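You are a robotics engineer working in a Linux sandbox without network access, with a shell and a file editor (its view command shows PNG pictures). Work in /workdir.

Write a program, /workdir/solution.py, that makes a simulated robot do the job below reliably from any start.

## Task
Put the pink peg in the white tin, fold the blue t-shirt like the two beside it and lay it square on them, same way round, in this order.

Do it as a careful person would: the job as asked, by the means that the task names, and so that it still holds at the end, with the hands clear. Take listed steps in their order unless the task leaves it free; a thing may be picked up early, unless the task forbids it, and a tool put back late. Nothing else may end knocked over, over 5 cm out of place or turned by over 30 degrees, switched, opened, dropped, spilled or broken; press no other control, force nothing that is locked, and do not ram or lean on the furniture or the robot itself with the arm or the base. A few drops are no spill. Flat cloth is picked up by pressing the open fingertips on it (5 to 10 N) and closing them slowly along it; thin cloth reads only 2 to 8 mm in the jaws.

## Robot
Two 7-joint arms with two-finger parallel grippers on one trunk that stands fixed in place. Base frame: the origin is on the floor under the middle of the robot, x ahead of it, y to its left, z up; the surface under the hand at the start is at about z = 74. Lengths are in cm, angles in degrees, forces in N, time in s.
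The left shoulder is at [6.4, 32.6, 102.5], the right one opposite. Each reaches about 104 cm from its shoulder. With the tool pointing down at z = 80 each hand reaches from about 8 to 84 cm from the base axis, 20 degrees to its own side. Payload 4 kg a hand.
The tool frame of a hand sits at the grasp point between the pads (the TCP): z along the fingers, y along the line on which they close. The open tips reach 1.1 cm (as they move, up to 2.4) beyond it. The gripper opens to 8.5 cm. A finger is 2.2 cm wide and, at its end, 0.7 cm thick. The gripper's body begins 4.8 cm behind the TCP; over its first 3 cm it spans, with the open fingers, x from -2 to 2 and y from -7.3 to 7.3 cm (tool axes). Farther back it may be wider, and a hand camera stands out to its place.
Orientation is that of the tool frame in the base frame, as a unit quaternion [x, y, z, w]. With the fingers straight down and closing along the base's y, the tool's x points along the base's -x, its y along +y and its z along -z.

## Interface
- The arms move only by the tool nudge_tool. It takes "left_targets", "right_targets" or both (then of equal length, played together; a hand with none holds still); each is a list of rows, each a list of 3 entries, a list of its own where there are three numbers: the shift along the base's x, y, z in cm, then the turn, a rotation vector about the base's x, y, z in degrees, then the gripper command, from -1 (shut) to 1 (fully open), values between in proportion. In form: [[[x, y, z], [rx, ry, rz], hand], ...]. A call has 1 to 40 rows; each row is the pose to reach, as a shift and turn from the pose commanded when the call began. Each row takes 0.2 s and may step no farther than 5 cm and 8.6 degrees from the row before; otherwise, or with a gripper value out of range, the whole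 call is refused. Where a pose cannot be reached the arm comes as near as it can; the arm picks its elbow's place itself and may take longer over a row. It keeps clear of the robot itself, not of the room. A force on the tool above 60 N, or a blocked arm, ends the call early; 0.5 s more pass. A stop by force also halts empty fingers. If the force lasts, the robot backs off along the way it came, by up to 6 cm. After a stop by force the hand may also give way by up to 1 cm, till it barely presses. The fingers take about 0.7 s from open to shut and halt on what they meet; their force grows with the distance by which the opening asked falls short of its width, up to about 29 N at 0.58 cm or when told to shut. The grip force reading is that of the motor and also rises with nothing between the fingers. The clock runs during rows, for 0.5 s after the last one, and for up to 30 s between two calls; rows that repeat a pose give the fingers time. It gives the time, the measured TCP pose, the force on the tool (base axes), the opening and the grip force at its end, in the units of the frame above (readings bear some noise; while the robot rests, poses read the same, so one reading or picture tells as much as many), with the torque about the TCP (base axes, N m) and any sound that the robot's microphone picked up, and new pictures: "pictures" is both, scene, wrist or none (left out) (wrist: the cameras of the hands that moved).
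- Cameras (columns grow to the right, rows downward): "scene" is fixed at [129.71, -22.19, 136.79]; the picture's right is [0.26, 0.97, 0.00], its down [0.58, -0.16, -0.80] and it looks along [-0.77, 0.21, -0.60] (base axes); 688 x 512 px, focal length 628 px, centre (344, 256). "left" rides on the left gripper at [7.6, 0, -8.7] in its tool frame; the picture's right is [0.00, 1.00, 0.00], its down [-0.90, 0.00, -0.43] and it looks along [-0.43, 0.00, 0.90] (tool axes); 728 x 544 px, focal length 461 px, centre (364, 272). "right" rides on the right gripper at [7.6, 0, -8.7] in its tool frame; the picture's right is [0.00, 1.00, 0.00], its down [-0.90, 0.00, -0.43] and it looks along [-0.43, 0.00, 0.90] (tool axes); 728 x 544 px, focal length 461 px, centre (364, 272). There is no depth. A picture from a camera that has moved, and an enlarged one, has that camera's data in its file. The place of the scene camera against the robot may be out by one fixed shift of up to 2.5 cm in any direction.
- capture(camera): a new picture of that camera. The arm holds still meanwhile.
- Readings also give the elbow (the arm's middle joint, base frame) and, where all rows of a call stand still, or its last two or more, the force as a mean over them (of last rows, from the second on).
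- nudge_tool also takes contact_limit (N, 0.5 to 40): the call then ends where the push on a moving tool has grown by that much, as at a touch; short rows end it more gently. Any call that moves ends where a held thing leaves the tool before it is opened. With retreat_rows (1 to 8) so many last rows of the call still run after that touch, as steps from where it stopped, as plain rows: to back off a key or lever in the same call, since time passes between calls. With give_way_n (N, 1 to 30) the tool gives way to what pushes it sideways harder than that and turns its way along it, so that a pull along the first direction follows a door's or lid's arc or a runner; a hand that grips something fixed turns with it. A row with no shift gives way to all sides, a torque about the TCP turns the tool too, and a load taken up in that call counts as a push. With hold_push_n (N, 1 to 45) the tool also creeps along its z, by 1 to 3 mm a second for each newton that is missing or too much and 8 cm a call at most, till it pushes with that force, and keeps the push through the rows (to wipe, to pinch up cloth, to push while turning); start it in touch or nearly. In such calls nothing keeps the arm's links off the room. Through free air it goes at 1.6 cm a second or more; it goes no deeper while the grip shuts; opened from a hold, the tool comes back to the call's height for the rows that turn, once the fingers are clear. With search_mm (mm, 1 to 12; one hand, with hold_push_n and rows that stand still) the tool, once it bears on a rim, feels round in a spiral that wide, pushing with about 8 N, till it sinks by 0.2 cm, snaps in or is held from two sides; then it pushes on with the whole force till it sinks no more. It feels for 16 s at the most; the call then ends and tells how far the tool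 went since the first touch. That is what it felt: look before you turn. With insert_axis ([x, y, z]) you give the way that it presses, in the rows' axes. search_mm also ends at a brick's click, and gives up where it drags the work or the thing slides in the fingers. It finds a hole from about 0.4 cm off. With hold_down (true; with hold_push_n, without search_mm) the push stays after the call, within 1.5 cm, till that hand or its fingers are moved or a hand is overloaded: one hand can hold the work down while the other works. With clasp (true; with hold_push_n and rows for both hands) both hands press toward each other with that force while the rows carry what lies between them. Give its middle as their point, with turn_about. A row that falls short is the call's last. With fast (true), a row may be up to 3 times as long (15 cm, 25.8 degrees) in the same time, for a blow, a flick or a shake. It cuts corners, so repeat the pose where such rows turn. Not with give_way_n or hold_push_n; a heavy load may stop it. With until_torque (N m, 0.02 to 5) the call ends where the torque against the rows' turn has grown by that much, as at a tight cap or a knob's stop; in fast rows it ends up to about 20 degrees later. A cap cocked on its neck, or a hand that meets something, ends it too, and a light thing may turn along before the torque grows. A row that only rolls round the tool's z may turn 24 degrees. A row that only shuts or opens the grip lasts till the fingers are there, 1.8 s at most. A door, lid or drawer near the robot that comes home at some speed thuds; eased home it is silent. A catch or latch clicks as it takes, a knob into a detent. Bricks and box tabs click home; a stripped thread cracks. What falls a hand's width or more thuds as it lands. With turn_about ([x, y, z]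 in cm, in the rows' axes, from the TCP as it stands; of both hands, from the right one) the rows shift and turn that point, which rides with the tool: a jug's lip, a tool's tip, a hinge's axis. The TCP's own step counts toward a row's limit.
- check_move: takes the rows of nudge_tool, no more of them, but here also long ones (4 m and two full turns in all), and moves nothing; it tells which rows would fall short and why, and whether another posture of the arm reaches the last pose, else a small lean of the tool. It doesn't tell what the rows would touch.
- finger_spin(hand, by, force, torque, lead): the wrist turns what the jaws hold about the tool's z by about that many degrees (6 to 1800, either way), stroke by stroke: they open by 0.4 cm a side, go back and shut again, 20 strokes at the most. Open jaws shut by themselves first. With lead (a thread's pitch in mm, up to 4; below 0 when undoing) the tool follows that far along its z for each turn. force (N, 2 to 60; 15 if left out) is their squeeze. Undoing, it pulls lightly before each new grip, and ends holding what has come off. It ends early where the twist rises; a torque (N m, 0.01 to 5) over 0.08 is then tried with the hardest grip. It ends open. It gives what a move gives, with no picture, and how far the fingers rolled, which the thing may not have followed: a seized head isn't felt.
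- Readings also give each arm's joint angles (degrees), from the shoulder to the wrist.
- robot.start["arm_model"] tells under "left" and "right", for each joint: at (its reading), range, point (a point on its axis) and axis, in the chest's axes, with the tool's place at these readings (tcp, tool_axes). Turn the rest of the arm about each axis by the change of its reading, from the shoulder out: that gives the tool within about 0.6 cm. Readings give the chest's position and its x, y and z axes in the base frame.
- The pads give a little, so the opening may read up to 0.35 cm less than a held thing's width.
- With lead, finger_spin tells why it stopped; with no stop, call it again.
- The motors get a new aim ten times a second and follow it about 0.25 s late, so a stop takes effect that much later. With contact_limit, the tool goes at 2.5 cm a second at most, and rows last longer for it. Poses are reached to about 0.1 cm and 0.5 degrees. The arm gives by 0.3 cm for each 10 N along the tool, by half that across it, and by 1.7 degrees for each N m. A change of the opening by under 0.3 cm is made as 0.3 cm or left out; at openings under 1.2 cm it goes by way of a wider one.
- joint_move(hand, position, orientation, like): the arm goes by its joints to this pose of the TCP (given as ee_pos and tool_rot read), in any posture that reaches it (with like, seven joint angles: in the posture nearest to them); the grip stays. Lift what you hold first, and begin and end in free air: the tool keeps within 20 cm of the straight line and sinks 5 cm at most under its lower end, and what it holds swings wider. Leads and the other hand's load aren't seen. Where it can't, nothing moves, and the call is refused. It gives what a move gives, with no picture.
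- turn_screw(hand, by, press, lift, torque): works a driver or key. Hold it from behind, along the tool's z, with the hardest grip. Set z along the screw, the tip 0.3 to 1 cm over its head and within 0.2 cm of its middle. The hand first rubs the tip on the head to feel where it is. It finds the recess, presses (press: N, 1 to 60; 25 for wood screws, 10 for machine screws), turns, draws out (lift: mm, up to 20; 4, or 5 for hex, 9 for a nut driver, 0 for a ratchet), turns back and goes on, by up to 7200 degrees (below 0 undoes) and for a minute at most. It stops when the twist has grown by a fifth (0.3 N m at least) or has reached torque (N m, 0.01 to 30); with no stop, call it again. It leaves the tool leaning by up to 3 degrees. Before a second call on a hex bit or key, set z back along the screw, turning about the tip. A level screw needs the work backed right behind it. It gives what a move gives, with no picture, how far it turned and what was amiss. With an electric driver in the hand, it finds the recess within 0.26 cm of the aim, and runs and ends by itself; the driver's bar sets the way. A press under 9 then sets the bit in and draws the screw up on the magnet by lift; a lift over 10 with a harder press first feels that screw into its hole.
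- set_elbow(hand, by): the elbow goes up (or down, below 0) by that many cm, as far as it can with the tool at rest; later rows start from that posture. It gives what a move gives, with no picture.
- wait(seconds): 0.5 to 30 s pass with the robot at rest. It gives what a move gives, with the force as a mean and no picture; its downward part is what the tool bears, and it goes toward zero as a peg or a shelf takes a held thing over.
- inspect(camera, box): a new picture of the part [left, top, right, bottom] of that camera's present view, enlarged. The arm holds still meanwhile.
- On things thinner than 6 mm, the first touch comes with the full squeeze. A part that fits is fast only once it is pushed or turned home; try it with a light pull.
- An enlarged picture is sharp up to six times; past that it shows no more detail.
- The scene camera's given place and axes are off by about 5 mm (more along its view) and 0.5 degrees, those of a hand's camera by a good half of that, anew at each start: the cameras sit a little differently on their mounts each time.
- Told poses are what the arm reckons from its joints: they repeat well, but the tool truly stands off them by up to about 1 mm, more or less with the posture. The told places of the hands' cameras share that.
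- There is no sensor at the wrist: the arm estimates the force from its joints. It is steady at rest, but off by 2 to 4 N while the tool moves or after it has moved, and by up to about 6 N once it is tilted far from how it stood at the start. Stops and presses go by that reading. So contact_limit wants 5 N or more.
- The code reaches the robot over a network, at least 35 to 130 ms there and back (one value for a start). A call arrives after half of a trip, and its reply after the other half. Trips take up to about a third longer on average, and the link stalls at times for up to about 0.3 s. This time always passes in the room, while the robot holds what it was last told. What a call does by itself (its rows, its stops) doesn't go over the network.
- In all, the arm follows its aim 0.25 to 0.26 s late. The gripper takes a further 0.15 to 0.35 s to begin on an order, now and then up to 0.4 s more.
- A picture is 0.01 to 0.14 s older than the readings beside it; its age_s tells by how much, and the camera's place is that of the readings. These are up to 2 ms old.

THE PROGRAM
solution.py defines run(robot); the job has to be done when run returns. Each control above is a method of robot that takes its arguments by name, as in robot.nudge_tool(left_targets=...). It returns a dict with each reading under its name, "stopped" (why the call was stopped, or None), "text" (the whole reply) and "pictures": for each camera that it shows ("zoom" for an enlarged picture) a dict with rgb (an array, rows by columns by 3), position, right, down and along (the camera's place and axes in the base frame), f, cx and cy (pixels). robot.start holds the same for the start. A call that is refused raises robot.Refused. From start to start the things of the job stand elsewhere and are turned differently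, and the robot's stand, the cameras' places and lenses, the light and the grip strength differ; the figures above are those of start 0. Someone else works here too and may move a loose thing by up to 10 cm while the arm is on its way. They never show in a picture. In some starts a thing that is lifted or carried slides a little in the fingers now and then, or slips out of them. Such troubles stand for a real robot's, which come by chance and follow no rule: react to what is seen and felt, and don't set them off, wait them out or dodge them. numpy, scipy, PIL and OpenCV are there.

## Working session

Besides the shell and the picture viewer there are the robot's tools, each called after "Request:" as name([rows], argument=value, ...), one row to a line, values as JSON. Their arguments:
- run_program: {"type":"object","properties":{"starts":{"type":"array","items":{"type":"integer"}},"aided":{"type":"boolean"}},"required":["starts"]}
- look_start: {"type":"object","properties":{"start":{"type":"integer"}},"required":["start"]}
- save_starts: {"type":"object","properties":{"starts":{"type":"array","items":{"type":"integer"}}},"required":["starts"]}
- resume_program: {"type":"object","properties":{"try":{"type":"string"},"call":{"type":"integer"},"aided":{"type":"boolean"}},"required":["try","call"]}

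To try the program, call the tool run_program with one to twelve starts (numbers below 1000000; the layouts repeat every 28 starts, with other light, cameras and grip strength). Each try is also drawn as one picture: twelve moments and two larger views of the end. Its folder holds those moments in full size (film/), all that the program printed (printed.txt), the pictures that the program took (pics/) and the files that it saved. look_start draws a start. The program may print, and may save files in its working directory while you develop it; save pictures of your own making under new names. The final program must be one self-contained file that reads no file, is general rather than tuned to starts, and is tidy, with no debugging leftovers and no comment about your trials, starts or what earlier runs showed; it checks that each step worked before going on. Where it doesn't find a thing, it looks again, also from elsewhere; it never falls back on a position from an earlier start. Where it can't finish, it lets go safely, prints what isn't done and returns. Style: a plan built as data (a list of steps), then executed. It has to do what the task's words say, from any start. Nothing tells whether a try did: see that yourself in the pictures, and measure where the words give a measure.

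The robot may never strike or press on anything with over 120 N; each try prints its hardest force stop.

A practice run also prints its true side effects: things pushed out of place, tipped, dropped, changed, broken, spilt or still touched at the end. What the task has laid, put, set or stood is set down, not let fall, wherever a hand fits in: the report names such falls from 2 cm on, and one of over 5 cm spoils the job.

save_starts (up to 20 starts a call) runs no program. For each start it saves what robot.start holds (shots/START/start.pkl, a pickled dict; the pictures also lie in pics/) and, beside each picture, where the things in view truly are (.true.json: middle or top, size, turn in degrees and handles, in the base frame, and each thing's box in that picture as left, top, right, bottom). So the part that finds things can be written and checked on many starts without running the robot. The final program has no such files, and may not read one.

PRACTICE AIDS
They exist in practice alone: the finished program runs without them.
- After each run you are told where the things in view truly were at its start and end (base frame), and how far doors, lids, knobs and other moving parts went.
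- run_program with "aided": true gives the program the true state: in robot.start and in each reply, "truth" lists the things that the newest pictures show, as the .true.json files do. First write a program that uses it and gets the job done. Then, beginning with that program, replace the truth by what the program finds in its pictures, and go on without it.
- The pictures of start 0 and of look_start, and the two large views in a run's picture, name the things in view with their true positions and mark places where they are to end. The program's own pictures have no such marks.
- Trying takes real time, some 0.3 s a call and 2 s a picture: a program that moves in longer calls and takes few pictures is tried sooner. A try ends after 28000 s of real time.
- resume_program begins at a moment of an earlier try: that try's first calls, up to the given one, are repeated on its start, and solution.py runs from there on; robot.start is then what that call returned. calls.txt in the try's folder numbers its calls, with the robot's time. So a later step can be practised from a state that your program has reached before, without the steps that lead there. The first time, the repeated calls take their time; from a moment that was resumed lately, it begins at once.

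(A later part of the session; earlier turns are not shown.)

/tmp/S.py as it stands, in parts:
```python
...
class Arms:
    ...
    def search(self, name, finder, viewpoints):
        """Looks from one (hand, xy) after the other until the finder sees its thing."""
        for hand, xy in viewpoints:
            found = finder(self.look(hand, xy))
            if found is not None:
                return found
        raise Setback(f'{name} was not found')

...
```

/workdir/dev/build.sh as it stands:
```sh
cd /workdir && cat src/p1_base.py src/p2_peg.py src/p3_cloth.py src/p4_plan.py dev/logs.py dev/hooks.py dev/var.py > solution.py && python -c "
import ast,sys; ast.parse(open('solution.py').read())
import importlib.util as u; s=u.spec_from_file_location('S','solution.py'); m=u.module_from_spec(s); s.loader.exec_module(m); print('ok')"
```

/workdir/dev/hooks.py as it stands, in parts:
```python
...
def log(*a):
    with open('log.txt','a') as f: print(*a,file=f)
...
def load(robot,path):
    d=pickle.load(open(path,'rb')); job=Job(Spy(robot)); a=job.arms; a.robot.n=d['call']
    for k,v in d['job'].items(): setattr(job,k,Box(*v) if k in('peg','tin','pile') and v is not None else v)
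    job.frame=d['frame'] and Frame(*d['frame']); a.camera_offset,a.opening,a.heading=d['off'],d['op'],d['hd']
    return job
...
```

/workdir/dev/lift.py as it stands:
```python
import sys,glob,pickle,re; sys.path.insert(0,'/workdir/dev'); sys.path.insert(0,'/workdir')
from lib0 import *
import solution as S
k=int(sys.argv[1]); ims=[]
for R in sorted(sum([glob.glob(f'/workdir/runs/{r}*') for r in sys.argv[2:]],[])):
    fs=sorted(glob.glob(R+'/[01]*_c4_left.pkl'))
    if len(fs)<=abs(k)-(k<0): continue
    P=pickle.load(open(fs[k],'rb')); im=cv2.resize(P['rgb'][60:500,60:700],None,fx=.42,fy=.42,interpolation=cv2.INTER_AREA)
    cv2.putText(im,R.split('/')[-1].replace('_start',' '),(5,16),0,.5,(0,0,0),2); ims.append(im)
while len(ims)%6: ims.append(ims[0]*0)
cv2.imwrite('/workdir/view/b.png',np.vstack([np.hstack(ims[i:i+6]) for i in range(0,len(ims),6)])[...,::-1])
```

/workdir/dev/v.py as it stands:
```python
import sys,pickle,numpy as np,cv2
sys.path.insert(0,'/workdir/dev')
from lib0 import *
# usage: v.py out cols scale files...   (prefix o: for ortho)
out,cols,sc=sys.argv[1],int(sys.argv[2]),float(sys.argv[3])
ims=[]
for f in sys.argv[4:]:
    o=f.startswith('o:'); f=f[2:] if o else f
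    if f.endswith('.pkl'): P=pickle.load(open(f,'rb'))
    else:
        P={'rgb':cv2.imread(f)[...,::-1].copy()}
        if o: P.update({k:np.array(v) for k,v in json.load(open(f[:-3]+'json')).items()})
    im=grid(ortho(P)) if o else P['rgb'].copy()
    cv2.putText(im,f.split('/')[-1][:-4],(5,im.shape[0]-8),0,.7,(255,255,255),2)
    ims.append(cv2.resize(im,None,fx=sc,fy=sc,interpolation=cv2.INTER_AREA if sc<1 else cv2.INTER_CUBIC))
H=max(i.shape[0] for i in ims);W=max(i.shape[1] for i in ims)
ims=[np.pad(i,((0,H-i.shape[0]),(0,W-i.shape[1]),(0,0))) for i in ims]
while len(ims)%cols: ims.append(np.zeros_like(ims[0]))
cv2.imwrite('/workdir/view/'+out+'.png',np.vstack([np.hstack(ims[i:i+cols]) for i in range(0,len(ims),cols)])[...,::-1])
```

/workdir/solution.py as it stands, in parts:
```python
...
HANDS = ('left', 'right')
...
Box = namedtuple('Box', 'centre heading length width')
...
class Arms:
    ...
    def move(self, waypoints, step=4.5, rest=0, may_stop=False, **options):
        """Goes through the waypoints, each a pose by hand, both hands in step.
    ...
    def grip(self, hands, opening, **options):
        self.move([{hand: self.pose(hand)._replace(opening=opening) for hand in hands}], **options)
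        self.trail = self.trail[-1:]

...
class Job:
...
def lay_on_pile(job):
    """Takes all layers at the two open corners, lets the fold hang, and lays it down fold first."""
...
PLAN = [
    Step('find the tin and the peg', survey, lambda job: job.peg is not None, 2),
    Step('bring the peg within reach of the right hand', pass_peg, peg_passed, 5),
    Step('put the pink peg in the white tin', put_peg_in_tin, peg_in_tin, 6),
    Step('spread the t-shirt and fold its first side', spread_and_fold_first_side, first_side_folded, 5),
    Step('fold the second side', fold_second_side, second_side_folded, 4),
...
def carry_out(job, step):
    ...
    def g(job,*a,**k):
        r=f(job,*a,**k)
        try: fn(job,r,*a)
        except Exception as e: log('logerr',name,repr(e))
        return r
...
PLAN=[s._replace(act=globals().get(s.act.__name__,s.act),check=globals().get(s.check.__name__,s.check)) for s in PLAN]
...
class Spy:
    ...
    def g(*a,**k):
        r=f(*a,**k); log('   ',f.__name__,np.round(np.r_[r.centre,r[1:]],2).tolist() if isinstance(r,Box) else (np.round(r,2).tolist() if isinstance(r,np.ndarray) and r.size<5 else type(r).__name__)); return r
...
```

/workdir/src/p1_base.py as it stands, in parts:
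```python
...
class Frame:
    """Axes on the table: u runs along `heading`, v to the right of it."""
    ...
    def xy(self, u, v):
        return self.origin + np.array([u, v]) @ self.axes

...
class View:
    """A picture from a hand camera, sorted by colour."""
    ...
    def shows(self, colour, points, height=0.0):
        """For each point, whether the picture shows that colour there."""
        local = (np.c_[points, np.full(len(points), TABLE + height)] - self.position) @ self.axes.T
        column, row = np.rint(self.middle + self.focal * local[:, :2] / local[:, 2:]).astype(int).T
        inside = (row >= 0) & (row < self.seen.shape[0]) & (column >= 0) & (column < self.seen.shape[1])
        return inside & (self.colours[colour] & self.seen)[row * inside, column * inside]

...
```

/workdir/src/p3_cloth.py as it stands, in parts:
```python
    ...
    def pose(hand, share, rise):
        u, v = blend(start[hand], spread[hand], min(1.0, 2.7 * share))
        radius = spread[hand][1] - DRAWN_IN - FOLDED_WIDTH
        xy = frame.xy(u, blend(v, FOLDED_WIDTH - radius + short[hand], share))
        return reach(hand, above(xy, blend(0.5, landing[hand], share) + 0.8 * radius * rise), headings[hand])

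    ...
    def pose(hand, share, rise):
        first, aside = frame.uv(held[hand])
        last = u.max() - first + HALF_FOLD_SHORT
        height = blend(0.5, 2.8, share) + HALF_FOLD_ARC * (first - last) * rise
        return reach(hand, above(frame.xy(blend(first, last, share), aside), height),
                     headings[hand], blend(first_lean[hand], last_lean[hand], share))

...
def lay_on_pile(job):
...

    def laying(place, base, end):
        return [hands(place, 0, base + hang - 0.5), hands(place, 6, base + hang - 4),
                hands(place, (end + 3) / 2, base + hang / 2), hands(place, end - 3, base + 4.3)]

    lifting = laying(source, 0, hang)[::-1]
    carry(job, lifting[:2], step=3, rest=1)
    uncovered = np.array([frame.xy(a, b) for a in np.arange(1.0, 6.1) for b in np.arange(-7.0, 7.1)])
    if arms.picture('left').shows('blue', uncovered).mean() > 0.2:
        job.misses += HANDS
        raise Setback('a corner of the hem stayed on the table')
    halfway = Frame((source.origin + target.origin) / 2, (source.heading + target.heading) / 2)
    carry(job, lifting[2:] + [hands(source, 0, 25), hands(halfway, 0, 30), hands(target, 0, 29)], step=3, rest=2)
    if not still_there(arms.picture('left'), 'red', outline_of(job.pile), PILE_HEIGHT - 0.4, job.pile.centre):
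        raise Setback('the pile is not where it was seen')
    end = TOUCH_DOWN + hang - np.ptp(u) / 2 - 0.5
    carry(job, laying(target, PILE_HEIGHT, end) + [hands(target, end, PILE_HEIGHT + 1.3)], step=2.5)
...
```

View /workdir/view/b.png

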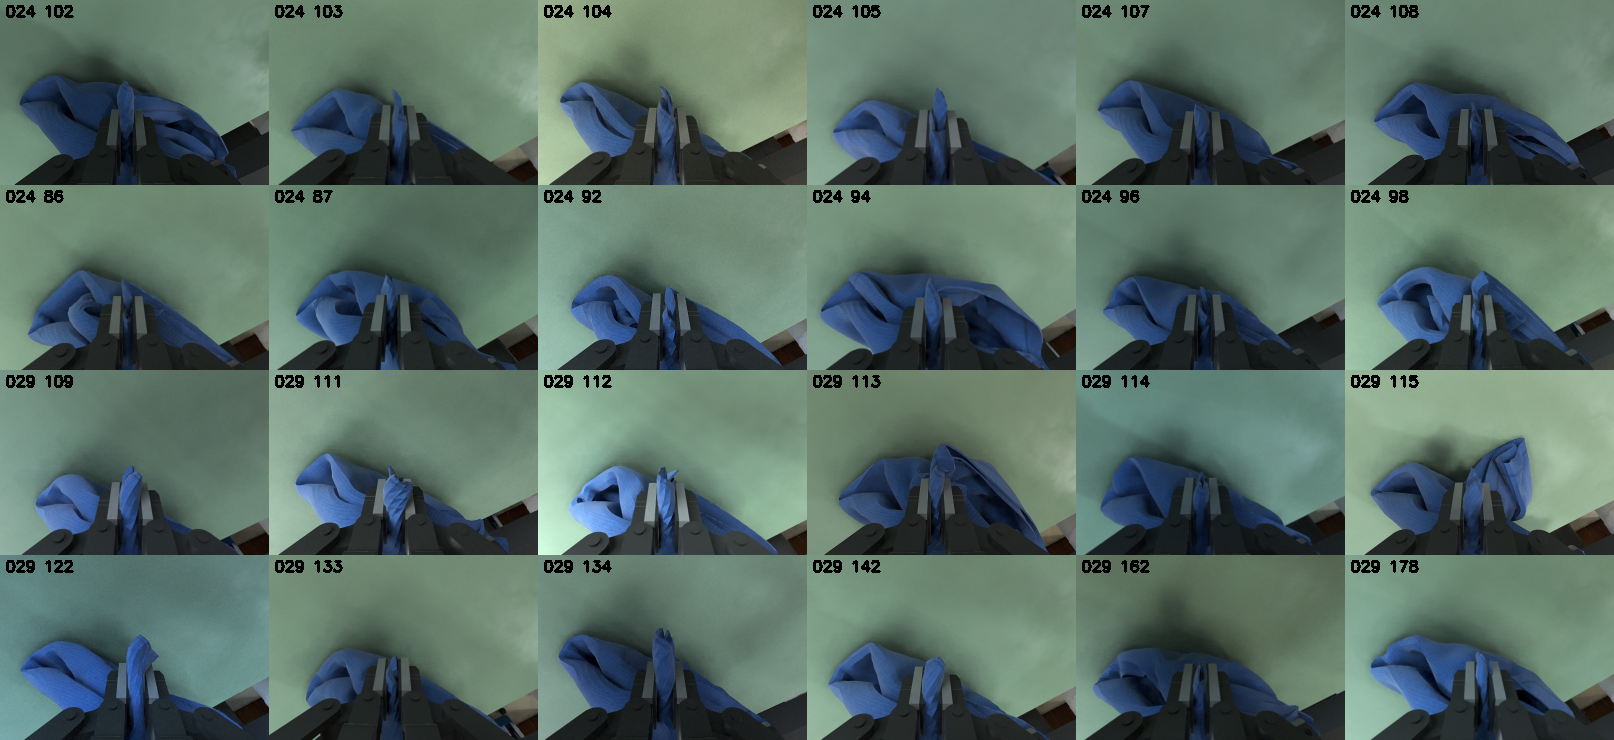

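View /workdir/view/a.png

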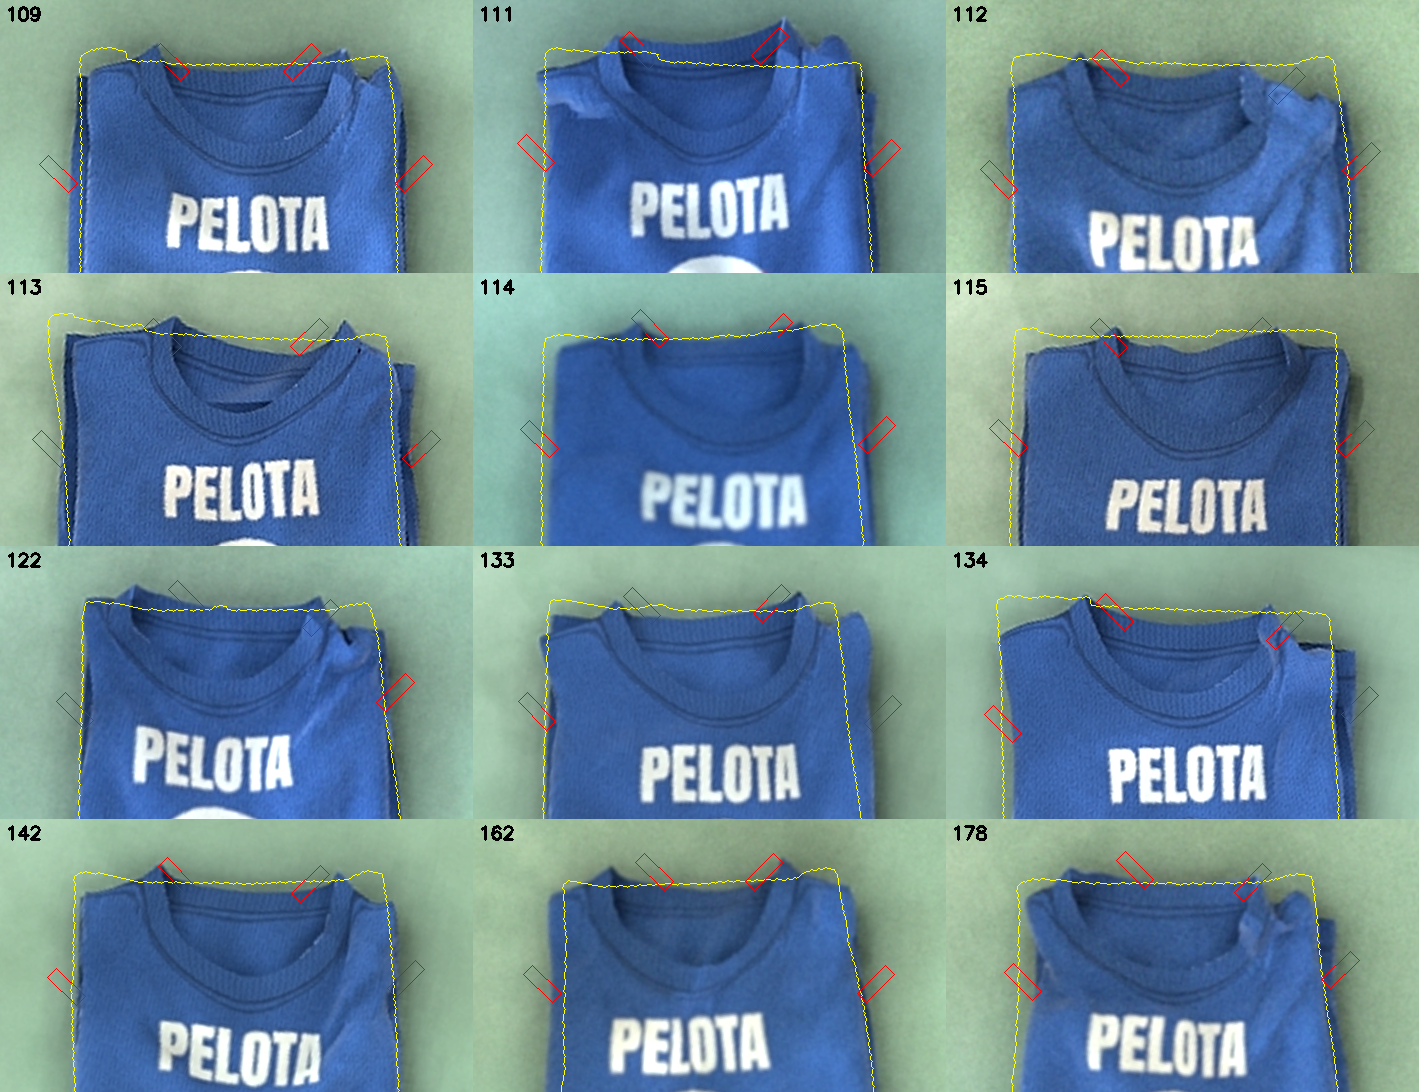

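```bash
cd /workdir && python dev/lift.py -1 029 024 017_start11 017_start17 017_start3 017_start6 017_start13 021_start34
```

```text
(no output)
```

View /workdir/view/b.png

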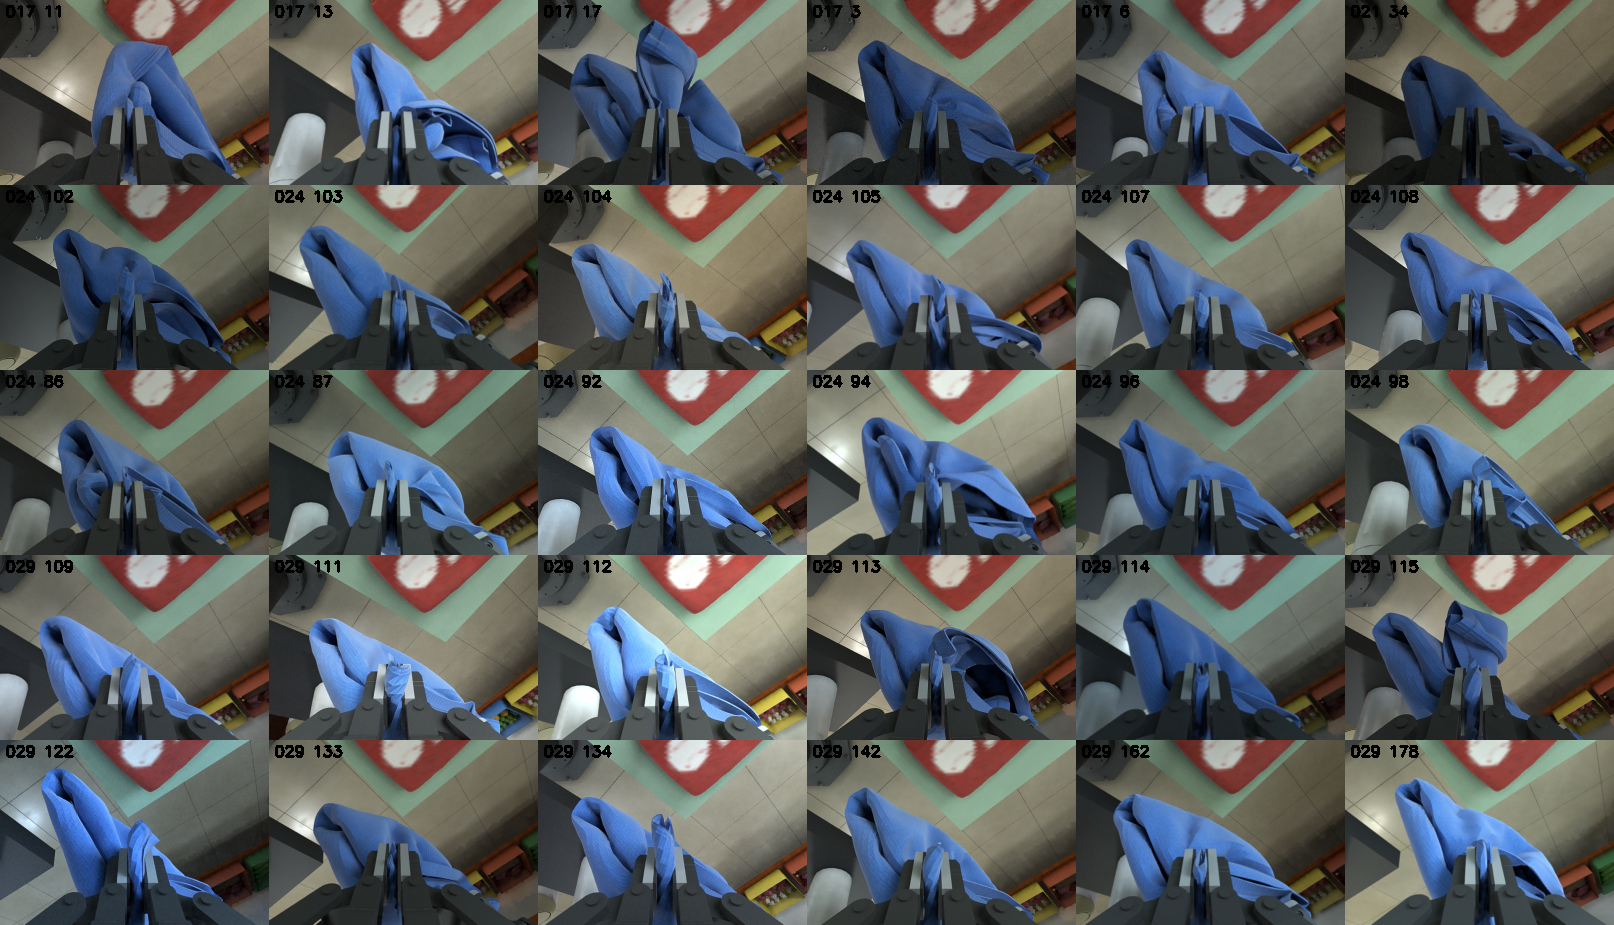

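```bash
cd /workdir && cat > dev/flap.py <<'E'
import sys,glob,pickle,re; sys.path.insert(0,'/workdir')
import numpy as np, solution as S
out=[]
for R in sorted(sum([glob.glob(f'/workdir/runs/{r}*') for r in sys.argv[1:]],[])):
    fs=sorted(glob.glob(R+'/[01]*_c4_left.pkl'))
    try: k3=pickle.load(open(R+'/state_k3.pkl','rb'))
    except Exception: continue
    fr=S.Frame(*k3['frame']); P=pickle.load(open(fs[-2],'rb')); V=S.View(P,k3['off'].get('left',np.zeros(2)),P['w'])
    z=lambda us,vs:V.shows('blue',np.array([fr.xy(a,b) for a in us for b in vs])).mean()
    cols=[]
    for v in (4,2,0,-2,-4,-6,-8,-10):
        us=np.arange(-4,20,.5); b=V.shows('blue',np.array([fr.xy(a,v) for a in us])); cols.append(us[np.argmax(b)] if b.any() else 20)
    out.append((min(cols[2:]),R.split('/')[-1],cols,round(z(np.arange(1,6.1),np.arange(-7,7.1)),2)))
for o in sorted(out)[:14]: print(*o[1:])
E
python dev/flap.py 021 024 029
```

```text
029_start115 [20, np.float64(5.5), np.float64(4.5), np.float64(5.5), np.float64(6.5), np.float64(8.0), np.float64(19.5), 20] 0.11
024_start94 [np.float64(10.5), np.float64(9.5), np.float64(8.5), np.float64(7.0), np.float64(6.0), np.float64(5.5), np.float64(6.0), np.float64(5.5)] 0.04
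029_start113 [np.float64(7.5), np.float64(7.0), np.float64(6.5), np.float64(6.0), np.float64(6.0), np.float64(6.5), np.float64(6.5), np.float64(7.0)] 0.06
024_start102 [np.float64(10.5), np.float64(9.5), np.float64(9.5), np.float64(8.5), np.float64(8.0), np.float64(7.0), np.float64(7.0), np.float64(6.5)] 0.0
021_start61 [np.float64(10.5), np.float64(9.5), 20, np.float64(9.0), np.float64(8.5), np.float64(8.0), np.float64(8.0), np.float64(8.0)] 0.0
024_start87 [np.float64(10.5), np.float64(9.5), np.float64(9.0), 20, np.float64(8.0), np.float64(8.5), np.float64(8.5), np.float64(9.0)] 0.0
021_start39 [np.float64(10.5), np.float64(10.0), np.float64(9.5), np.float64(9.0), np.float64(9.0), np.float64(9.0), np.float64(9.5), np.float64(9.5)] 0.0
021_start60 [np.float64(12.0), np.float64(11.0), np.float64(10.0), np.float64(9.5), np.float64(9.0), np.float64(9.0), np.float64(9.5), np.float64(9.5)] 0.0
024_start108 [np.float64(13.0), np.float64(11.5), np.float64(10.5), np.float64(10.5), np.float64(10.0), np.float64(9.5), np.float64(9.0), np.float64(9.0)] 0.0
029_start122 [np.float64(13.5), np.float64(8.5), np.float64(9.0), 20, 20, np.float64(17.5), np.float64(18.5), np.float64(19.5)] 0.0
029_start178 [np.float64(12.5), np.float64(11.5), np.float64(11.0), np.float64(10.0), np.float64(9.5), np.float64(9.0), np.float64(9.0), np.float64(9.0)] 0.0
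021_start72 [np.float64(13.0), np.float64(9.0), 20, 20, np.float64(17.0), np.float64(18.0), np.float64(19.5), np.float64(10.0)] 0.0
024_start92 [20, 20, 20, 20, np.float64(17.5), np.float64(18.5), np.float64(10.5), np.float64(10.0)] 0.0
029_start162 [np.float64(14.0), np.float64(12.5), np.float64(11.5), 20, np.float64(10.0), np.float64(10.0), np.float64(10.0), np.float64(10.0)] 0.0
```

```bash
cd /workdir && grep -E '^11[0-4] ' runs/029_start115/log.txt | cut -c1-130; sed -i 's/uncovered).mean() > 0.2:/uncovered).mean() > 0.08:/' src/p3_cloth.py && sh dev/build.sh && cat >> solution.py <<'E'
def run(robot):
    global pinch
    job=load(robot,'/workdir/runs/029_start115/state_k3.pkl'); a=job.arms; a.robot.n=112
    job.pile=Box(np.array([54.89,-28.16]),0.12,21.43,17.46); real=pinch; lp=job.locate_pile
    def fake(job,grips,**k):
        global pinch
        pinch=real; job.locate_pile=lp
        for h in HANDS: a.opening[h]=0; a.heading[h]=grips[h].heading
        a.trail=[{h:a.pose(h) for h in HANDS}]
        return {h:g.xy for h,g in grips.items()}
    pinch=fake; job.locate_pile=lambda *x:None
    for step in PLAN[6:]:
        if not carry_out(job,step): break
E
```

```text
110 mv t=205.7 |l [65.4,-5.0,77.3] Fz=0.0 w=7.21 j=[18,68,-41,54,45,60,-23] |r [52.3,-8.5,77.5] Fz=3.5 w=7.35 j=[-4,51,-42,104,50,
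111 mv t=206.8 |l [65.7,-5.1,76.5] Fz=2.1 w=7.21 j=[18,69,-41,53,45,60,-23] |r [52.4,-8.5,77.2] Fz=3.4 w=7.35 j=[-4,51,-42,104,51,
112 mv t=212.4 |l [65.3,-5.4,76.8] Fz=6.6 w=0.91 j=[18,69,-41,54,44,59,-22] |r [52.8,-8.3,77.0] Fz=7.5 w=0.63 j=[-3,52,-41,103,51,
113 mv t=214.4 |l [64.0,2.7,84.9] Fz=1.3 w=0.88 j=[13,70,-46,33,32,91,-5] |r [50.4,-1.1,85.0] Fz=1.8 w=0.59 j=[10,42,-40,99,46,39,
114 shot 114_c4_left.pkl
ok
```

Request:
resume_program(try="029_start115", call=112, aided=true)

```text
start 115: the program ran to its end; ended at 302 s after 60 calls; force stops 0; side effects: none; picture: runs/030_start115/film.png
truly, at the start (base frame, cm): pink peg middle [52.5, 28.1, 74.7], turned -41.0 degrees; pelota tin top [77.2, -29.5, 74.4], turned -90.0 degrees; blue t-shirt middle [68.5, 10.0, 75.0], its own corners (two of the hem, then the upper outer ends) [[60.7, 22.5, 74.2], [51.7, 1.7, 74.2], [75.9, -12.2, 74.3], [67.7, 28.1, 74.1]], the middle of its top edge [84.9, 12.7, 74.2], 58% lying open; folded red t-shirt middle [55.1, -28.2, 77.1], turned -91.0 degrees; folded yellow t-shirt middle [56.1, -28.0, 75.0], turned -94.0 degrees; white tin middle [77.2, -29.5, 75.5], turned -90.0 degrees
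truly, at the end (base frame, cm): pink peg middle [77.0, -29.7, 75.1], turned 91.0 degrees; pelota tin top [77.2, -29.5, 74.4], turned -90.0 degrees; blue t-shirt middle [58.7, -0.4, 75.9], its own corners (two of the hem, then the upper outer ends) [[62.7, -6.5, 74.7], [60.7, -3.0, 75.0], [64.2, -1.8, 77.6], [59.8, -2.2, 77.2]], the middle of its top edge [60.8, -8.6, 74.2], 21% lying open
Setback: a corner of the hem stayed on the table
Setback: a pinch took too little cloth
Setback: a pinch took too little cloth
Setback: a pinch took too little cloth
```

```bash
cd /workdir && grep -v ' mv \| jm ' runs/030_start115/log.txt | sed "s/'corners.*'top_z/top_z/" | cut -c1-230; python dev/v.py out 4 .55 $(ls runs/030_start115/[01]*.pkl | head -12)
```

```text
== c4 lay_on_pile
M4 bites 7.1 7.3
M4 held [[1.3, 6.8], [1.3, -6.7]]
114 shot 114_c4_left.pkl
SETBACK Setback('a corner of the hem stayed on the table')
== k4 lies_on_pile
119 shot 119_k4_right.pkl
   truth {'centre': [58.1, 1.1, 75.8], top_z': 79.0, 'own_corners': [[62.5, -5.0, 74.6], [60.3, -1.9, 74.8], [63.8, -0.2, 77.6], [59.4, -0.8, 77.1]], 'lies_open': 0.22, 'neck': [59.1, -7.5, 74.2]}
M5 edges [ -2.2   2.1  32.3 -26. ]
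121 shot 121_k4_right.pkl
   truth {'centre': [58.1, 1.1, 75.8], top_z': 79.0, 'own_corners': [[62.5, -5.0, 74.6], [60.3, -1.9, 74.8], [63.8, -0.2, 77.6], [59.4, -0.8, 77.1]], 'lies_open': 0.22, 'neck': [59.1, -7.5, 74.2]}
CHECK FAILED k4
== c4 lay_on_pile
123 shot 123_c4_right.pkl
    find_pile [54.9, -28.16, -0.12, 21.42, 17.46]
M4 bites 6.5 5.2
M4 held [[1.7, 6.2], [1.7, -6.6]]
127 shot 127_c4_left.pkl
128 shot 128_c4_right.pkl
SETBACK Setback('a pinch took too little cloth')
== k4 lies_on_pile
136 shot 136_k4_right.pkl
   truth {'centre': [58.2, 0.7, 75.8], top_z': 79.3, 'own_corners': [[62.7, -5.1, 74.6], [60.4, -2.1, 74.9], [63.9, -0.7, 77.6], [59.5, -1.2, 77.2]], 'lies_open': 0.22, 'neck': [60.1, -8.1, 74.2]}
M5 edges [ -3.1   2.6  30.7 -26.8]
138 shot 138_k4_right.pkl
   truth {'centre': [58.2, 0.7, 75.8], top_z': 79.3, 'own_corners': [[62.7, -5.1, 74.6], [60.4, -2.1, 74.9], [63.9, -0.7, 77.6], [59.5, -1.2, 77.2]], 'lies_open': 0.22, 'neck': [60.1, -8.1, 74.2]}
CHECK FAILED k4
== c4 lay_on_pile
140 shot 140_c4_right.pkl
    find_pile [54.92, -28.22, 0.17, 21.44, 17.48]
M4 bites 5.2 6.0
M4 held [[1.7, 6.2], [1.7, -6.0]]
144 shot 144_c4_left.pkl
145 shot 145_c4_right.pkl
SETBACK Setback('a pinch took too little cloth')
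== k4 lies_on_pile
153 shot 153_k4_right.pkl
   truth {'centre': [58.4, 0.1, 75.8], top_z': 79.3, 'own_corners': [[62.7, -5.5, 74.7], [60.7, -2.5, 75.0], [64.1, -1.1, 77.6], [59.7, -1.7, 77.2]], 'lies_open': 0.21, 'neck': [60.4, -8.2, 74.2]}
M5 edges [ -3.5   2.9  30.1 -25.8]
155 shot 155_k4_right.pkl
   truth {'centre': [58.4, 0.1, 75.8], top_z': 79.3, 'own_corners': [[62.7, -5.5, 74.7], [60.7, -2.5, 75.0], [64.1, -1.1, 77.6], [59.7, -1.7, 77.2]], 'lies_open': 0.21, 'neck': [60.4, -8.2, 74.2]}
CHECK FAILED k4
== c4 lay_on_pile
157 shot 157_c4_right.pkl
    find_pile [54.89, -28.0, -0.78, 21.42, 17.59]
M4 bites 5.7 5.1
M4 held [[1.8, 5.8], [1.8, -6.0]]
161 shot 161_c4_left.pkl
162 shot 162_c4_right.pkl
SETBACK Setback('a pinch took too little cloth')
== k4 lies_on_pile
170 shot 170_k4_right.pkl
   truth {'centre': [58.7, -0.4, 75.9], top_z': 79.3, 'own_corners': [[62.7, -6.5, 74.7], [60.7, -3.0, 75.0], [64.2, -1.8, 77.6], [59.8, -2.2, 77.2]], 'lies_open': 0.21, 'neck': [60.8, -8.6, 74.2]}
M5 edges [ -3.1   2.7  29.4 -25.3]
172 shot 172_k4_right.pkl
   truth {'centre': [58.7, -0.4, 75.9], top_z': 79.3, 'own_corners': [[62.7, -6.5, 74.7], [60.7, -3.0, 75.0], [64.2, -1.8, 77.6], [59.8, -2.2, 77.2]], 'lies_open': 0.21, 'neck': [60.8, -8.6, 74.2]}
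CHECK FAILED k4
```

View /workdir/view/out.png

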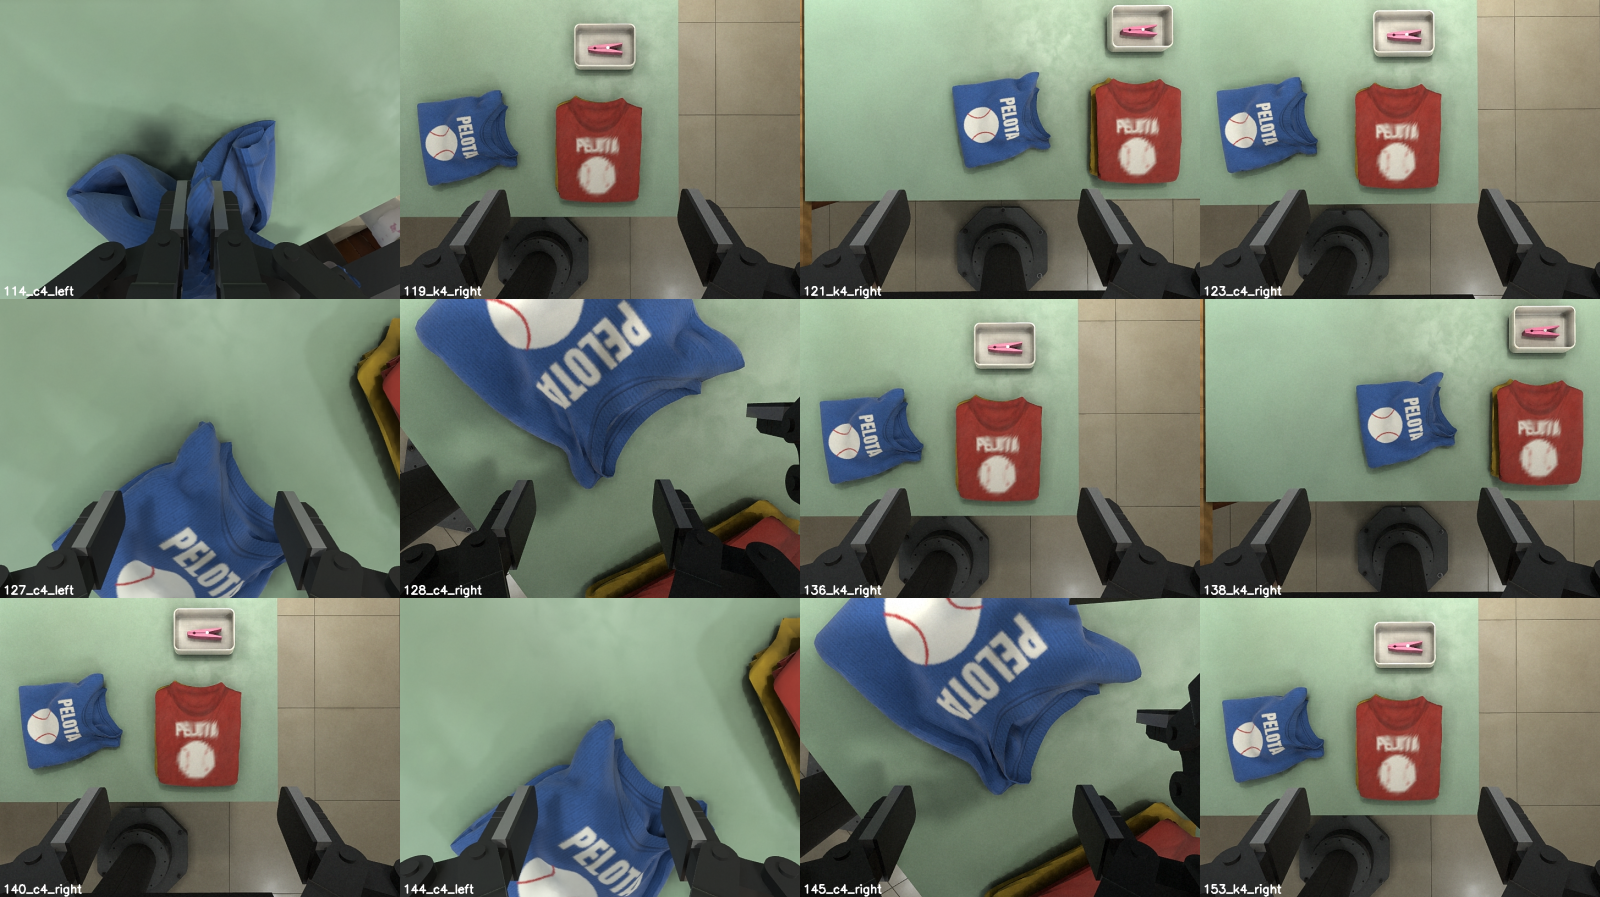

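```bash
cd /workdir && cat > dev/pz.py <<'E'
import sys,glob,re,numpy as np
st=sys.argv[1]
for R in sorted(sum([glob.glob(f'/workdir/runs/{r}*') for r in sys.argv[2:]],[])):
    L=open(R+'/log.txt').read(); L=L[L.find('== '+st):].split('\n'); rows=[]
    for l in L:
        m=re.findall(r'\[[-\d.]+,[-\d.]+,([\d.]+)\] Fz=([-\d.]+) w=([\d.]+)',l)
        if len(m)==2: rows.append((float(re.search(r't=([\d.]+)',l).group(1)),np.array(m,float)))
    i=next(i for i in range(1,len(rows)) if rows[i][1][:,2].max()<1.5 and rows[i-1][1][:,2].min()>1.5)
    print(R.split('/')[-1].replace('_start',' ').ljust(8),' | '.join(f"open {rows[i-1][1][h,2]:.1f} z "+' '.join(f'{rows[k][1][h,0]:.1f}({rows[k][1][h,1]:.0f})' for k in(i-2,i-1,i))+f' w {rows[i][1][h,2]:.2f}' for h in(0,1)),f'dt {rows[i][0]-rows[i-1][0]:.1f}')
E
python dev/pz.py c4 029 024 017_start11 017_start17
```

```text
017 11   open 5.0 z 77.3(0) 76.7(4) 77.0(7) w 0.51 | open 5.0 z 77.4(0) 76.7(1) 76.6(8) w 0.65 dt 3.6
017 17   open 5.0 z 77.4(-1) 76.6(1) 76.7(7) w 0.59 | open 5.0 z 77.4(-0) 76.6(1) 76.7(7) w 0.76 dt 5.5
024 102  open 8.0 z 77.3(1) 76.8(2) 76.9(7) w 0.73 | open 7.9 z 77.4(2) 77.0(4) 76.8(7) w 0.89 dt 5.6
024 103  open 8.1 z 77.4(-0) 76.5(-0) 76.8(7) w 0.77 | open 6.0 z 77.4(0) 76.7(2) 76.6(8) w 0.72 dt 3.4
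024 104  open 7.9 z 77.4(1) 76.6(1) 76.7(8) w 1.05 | open 7.6 z 77.4(0) 76.8(2) 76.7(8) w 0.70 dt 3.7
024 105  open 8.1 z 77.4(-0) 76.6(4) 76.8(8) w 0.87 | open 5.2 z 77.4(2) 77.0(-0) 76.7(8) w 0.35 dt 3.7
024 107  open 7.6 z 77.4(1) 76.9(2) 76.8(7) w 0.83 | open 6.4 z 77.4(0) 76.7(0) 76.6(9) w 0.80 dt 4.0
024 108  open 6.0 z 77.3(1) 76.9(1) 77.0(6) w 0.73 | open 7.2 z 77.4(-0) 76.6(0) 76.7(8) w 0.81 dt 5.5
024 86   open 7.9 z 77.4(0) 76.5(0) 77.1(7) w 0.59 | open 7.5 z 77.4(2) 77.0(1) 76.8(10) w 0.92 dt 3.9
024 87   open 7.7 z 77.4(2) 77.0(4) 76.9(7) w 0.70 | open 7.9 z 77.3(1) 76.6(2) 76.8(8) w 0.83 dt 3.1
024 92   open 7.8 z 77.4(0) 76.3(0) 76.7(7) w 0.72 | open 6.6 z 77.5(1) 76.6(2) 76.6(7) w 0.76 dt 5.6
024 94   open 8.1 z 77.3(0) 76.4(-2) 76.8(8) w 0.85 | open 6.0 z 77.4(2) 77.1(2) 76.8(7) w 0.72 dt 2.8
024 96   open 6.3 z 77.3(3) 77.0(2) 76.9(7) w 0.75 | open 6.7 z 77.4(-0) 76.6(1) 76.7(7) w 0.69 dt 5.5
024 98   open 8.0 z 77.5(3) 77.0(-0) 76.9(7) w 0.56 | open 6.9 z 77.4(0) 76.7(1) 76.7(8) w 0.88 dt 3.5
029 109  open 8.0 z 77.3(-2) 76.3(-1) 76.7(9) w 0.96 | open 7.9 z 77.4(-0) 76.5(-0) 76.7(7) w 0.99 dt 4.0
029 111  open 7.4 z 77.3(-1) 76.3(-2) 76.7(7) w 0.87 | open 8.0 z 77.4(-2) 76.4(-2) 76.7(8) w 0.75 dt 2.8
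029 112  open 8.0 z 77.5(-0) 76.5(0) 76.8(7) w 0.88 | open 5.2 z 77.5(0) 76.8(1) 76.7(7) w 0.68 dt 3.7
029 113  open 8.1 z 77.4(2) 76.8(4) 77.1(8) w 0.59 | open 8.2 z 77.4(1) 76.7(2) 76.7(9) w 0.66 dt 3.0
029 114  open 7.8 z 77.5(0) 76.6(0) 76.7(7) w 0.72 | open 7.2 z 77.4(0) 76.8(2) 76.6(8) w 0.72 dt 5.6
029 115  open 7.2 z 77.3(0) 76.5(2) 76.8(7) w 0.91 | open 7.3 z 77.5(4) 77.2(3) 77.0(8) w 0.63 dt 5.6
029 122  open 8.1 z 77.5(-0) 76.4(0) 76.8(8) w 0.84 | open 5.1 z 77.4(1) 76.7(1) 76.8(8) w 0.80 dt 3.6
029 133  open 7.5 z 77.5(-0) 76.5(-0) 76.7(7) w 0.72 | open 7.9 z 77.3(-1) 76.5(-0) 76.6(7) w 0.84 dt 2.8
029 134  open 8.0 z 77.4(1) 76.6(0) 77.0(7) w 0.88 | open 5.1 z 77.3(0) 76.6(2) 76.7(8) w 0.72 dt 5.6
029 142  open 7.9 z 77.5(-0) 76.4(1) 76.7(8) w 0.90 | open 6.8 z 77.4(-0) 76.6(1) 76.6(7) w 0.86 dt 3.3
029 162  open 7.9 z 77.4(-0) 76.4(-1) 76.7(8) w 0.68 | open 7.9 z 77.5(3) 77.1(3) 76.9(7) w 0.76 dt 5.6
029 178  open 8.0 z 77.4(0) 76.5(1) 76.7(7) w 0.67 | open 6.2 z 77.5(-1) 76.5(0) 76.6(7) w 0.72 dt 3.8
```

```bash
cd /workdir && cat > dev/pt.sh <<'E'
#!/bin/sh
cd /workdir; sh dev/build.sh; cat >> solution.py <<F
def run(robot):
    global pinch
    job=load(robot,'/workdir/runs/029_start115/state_k3.pkl'); a=job.arms; a.robot.n=110
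    job.pile=Box(np.array([54.89,-28.16]),0.12,21.43,17.46); lp=job.locate_pile
    def fake(job,grips,**k):
        for h in HANDS: a.opening[h]=grips[h].opening; a.heading[h]=grips[h].heading
        a.move([{h:a.pose(h) for h in HANDS}],rest=$1,hold_push_n=$2); a.grip(HANDS,0,hold_push_n=$2)
        return {h:g.xy for h,g in grips.items()}
    pinch=fake; job.locate_pile=lambda *x:None; TAG[0]='c4'
    real=a.picture
    def pic(h):
        v=real(h); fr=job.frame
        log('share',v.shows('blue',np.array([fr.xy(x,y) for x in np.arange(1,6.1) for y in np.arange(-7,7.1)])).mean()); raise SystemError
    a.picture=pic
    try: lay_on_pile(job)
    except SystemError: pass
F
E
sh dev/pt.sh 2 7
```

```text
ok
```

Request:
resume_program(try="029_start115", call=110)

```text
start 115: the program ran to its end; ended at 214 s after 4 calls; force stops 0; side effects: pelota tee is still touched; picture: runs/031_start115/film.png
truly, at the start (base frame, cm): pink peg middle [52.5, 28.1, 74.7], turned -41.0 degrees; pelota tin top [77.2, -29.5, 74.4], turned -90.0 degrees; blue t-shirt middle [68.5, 10.0, 75.0], its own corners (two of the hem, then the upper outer ends) [[60.7, 22.5, 74.2], [51.7, 1.7, 74.2], [75.9, -12.2, 74.3], [67.7, 28.1, 74.1]], the middle of its top edge [84.9, 12.7, 74.2], 58% lying open; folded red t-shirt middle [55.1, -28.2, 77.1], turned -91.0 degrees; folded yellow t-shirt middle [56.1, -28.0, 75.0], turned -94.0 degrees; white tin middle [77.2, -29.5, 75.5], turned -90.0 degrees
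truly, at the end (base frame, cm): pink peg middle [77.0, -29.7, 75.1], turned 91.0 degrees; pelota tin top [77.2, -29.5, 74.4], turned -90.0 degrees; blue t-shirt middle [57.0, 5.7, 79.2], its own corners (two of the hem, then the upper outer ends) [[60.6, 3.4, 82.7], [60.7, 0.0, 77.3], [61.9, 7.3, 83.8], [57.7, 5.3, 82.2]], the middle of its top edge [56.2, 0.6, 82.7], 17% lying open; folded red t-shirt middle [55.1, -28.2, 77.1], turned -91.0 degrees; folded yellow t-shirt middle [56.1, -28.0, 75.0], turned -94.0 degrees; white tin middle [77.2, -29.5, 75.5], turned -90.0 degrees
```

```bash
cd /workdir && sh dev/pt.sh 10 7
```

```text
ok
```

Request:
resume_program(try="029_start115", call=110)

```text
start 115: the program ran to its end; ended at 214 s after 4 calls; force stops 0; side effects: pelota tee is still touched; picture: runs/032_start115/film.png
truly, at the start (base frame, cm): pink peg middle [52.5, 28.1, 74.7], turned -41.0 degrees; pelota tin top [77.2, -29.5, 74.4], turned -90.0 degrees; blue t-shirt middle [68.5, 10.0, 75.0], its own corners (two of the hem, then the upper outer ends) [[60.7, 22.5, 74.2], [51.7, 1.7, 74.2], [75.9, -12.2, 74.3], [67.7, 28.1, 74.1]], the middle of its top edge [84.9, 12.7, 74.2], 58% lying open; folded red t-shirt middle [55.1, -28.2, 77.1], turned -91.0 degrees; folded yellow t-shirt middle [56.1, -28.0, 75.0], turned -94.0 degrees; white tin middle [77.2, -29.5, 75.5], turned -90.0 degrees
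truly, at the end (base frame, cm): pink peg middle [77.0, -29.7, 75.1], turned 91.0 degrees; pelota tin top [77.2, -29.5, 74.4], turned -90.0 degrees; blue t-shirt middle [56.4, 5.7, 80.0], its own corners (two of the hem, then the upper outer ends) [[60.3, 3.1, 83.0], [53.4, 0.0, 82.3], [61.8, 7.3, 84.0], [57.5, 5.4, 82.5]], the middle of its top edge [55.9, 0.6, 82.7], 16% lying open; folded red t-shirt middle [55.1, -28.2, 77.1], turned -91.0 degrees; folded yellow t-shirt middle [56.1, -28.0, 75.0], turned -94.0 degrees; white tin middle [77.2, -29.5, 75.5], turned -90.0 degrees
```

```bash
cd /workdir && sh dev/pt.sh 10 10
```

```text
ok
```

Request:
resume_program(try="029_start115", call=110)

```text
start 115: the program ran to its end; ended at 214 s after 4 calls; force stops 0; side effects: pelota tee is still touched; picture: runs/033_start115/film.png
truly, at the start (base frame, cm): pink peg middle [52.5, 28.1, 74.7], turned -41.0 degrees; pelota tin top [77.2, -29.5, 74.4], turned -90.0 degrees; blue t-shirt middle [68.5, 10.0, 75.0], its own corners (two of the hem, then the upper outer ends) [[60.7, 22.5, 74.2], [51.7, 1.7, 74.2], [75.9, -12.2, 74.3], [67.7, 28.1, 74.1]], the middle of its top edge [84.9, 12.7, 74.2], 58% lying open; folded red t-shirt middle [55.1, -28.2, 77.1], turned -91.0 degrees; folded yellow t-shirt middle [56.1, -28.0, 75.0], turned -94.0 degrees; white tin middle [77.2, -29.5, 75.5], turned -90.0 degrees
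truly, at the end (base frame, cm): pink peg middle [77.0, -29.7, 75.1], turned 91.0 degrees; pelota tin top [77.2, -29.5, 74.4], turned -90.0 degrees; blue t-shirt middle [56.4, 5.7, 79.8], its own corners (two of the hem, then the upper outer ends) [[60.3, 3.2, 82.9], [53.4, 1.2, 82.1], [61.8, 7.5, 83.3], [57.6, 5.7, 82.4]], the middle of its top edge [56.3, 0.7, 82.5], 16% lying open; folded red t-shirt middle [55.1, -28.2, 77.1], turned -91.0 degrees; folded yellow t-shirt middle [56.1, -28.0, 75.0], turned -94.0 degrees; white tin middle [77.2, -29.5, 75.5], turned -90.0 degrees
```

```bash
cd /workdir && for r in 031 032 033; do grep 'mv\|share' runs/${r}_start115/log.txt | sed 's/j=\[[^]]*\]//g'; done; python dev/v.py out 3 .5 runs/03[123]_start115/[01]*.pkl
```

```text
111 mv t=206.8 |l [65.6,-5.1,76.5] Fz=2.1 w=7.21  |r [52.4,-8.5,77.2] Fz=3.4 w=7.35   
112 mv t=212.4 |l [65.3,-5.4,76.8] Fz=6.6 w=0.91  |r [52.7,-8.3,77.0] Fz=7.5 w=0.63   
113 mv t=214.4 |l [64.0,2.7,85.0] Fz=1.1 w=0.88  |r [50.4,-1.0,85.1] Fz=1.9 w=0.59   
share 0.1111111111111111
111 mv t=208.4 |l [65.8,-5.2,75.9] Fz=5.3 w=7.28  |r [52.5,-8.4,76.6] Fz=3.6 w=7.35   
112 mv t=211.6 |l [65.3,-5.4,76.7] Fz=7.6 w=0.91  |r [52.9,-8.2,76.6] Fz=6.6 w=0.77   
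113 mv t=213.6 |l [63.9,2.7,84.9] Fz=-1.0 w=0.88  |r [50.5,-1.1,85.1] Fz=3.2 w=0.77   
share 0.0
111 mv t=209.6 |l [65.9,-5.3,75.9] Fz=8.0 w=7.03  |r [52.6,-8.1,75.9] Fz=3.6 w=7.35   
112 mv t=212.2 |l [65.7,-5.3,76.7] Fz=10.4 w=0.91  |r [52.8,-7.9,76.6] Fz=12.5 w=0.8   
113 mv t=214.2 |l [63.7,2.8,84.5] Fz=0.2 w=0.91  |r [50.4,-1.2,84.9] Fz=1.4 w=0.8   
share 0.0
```

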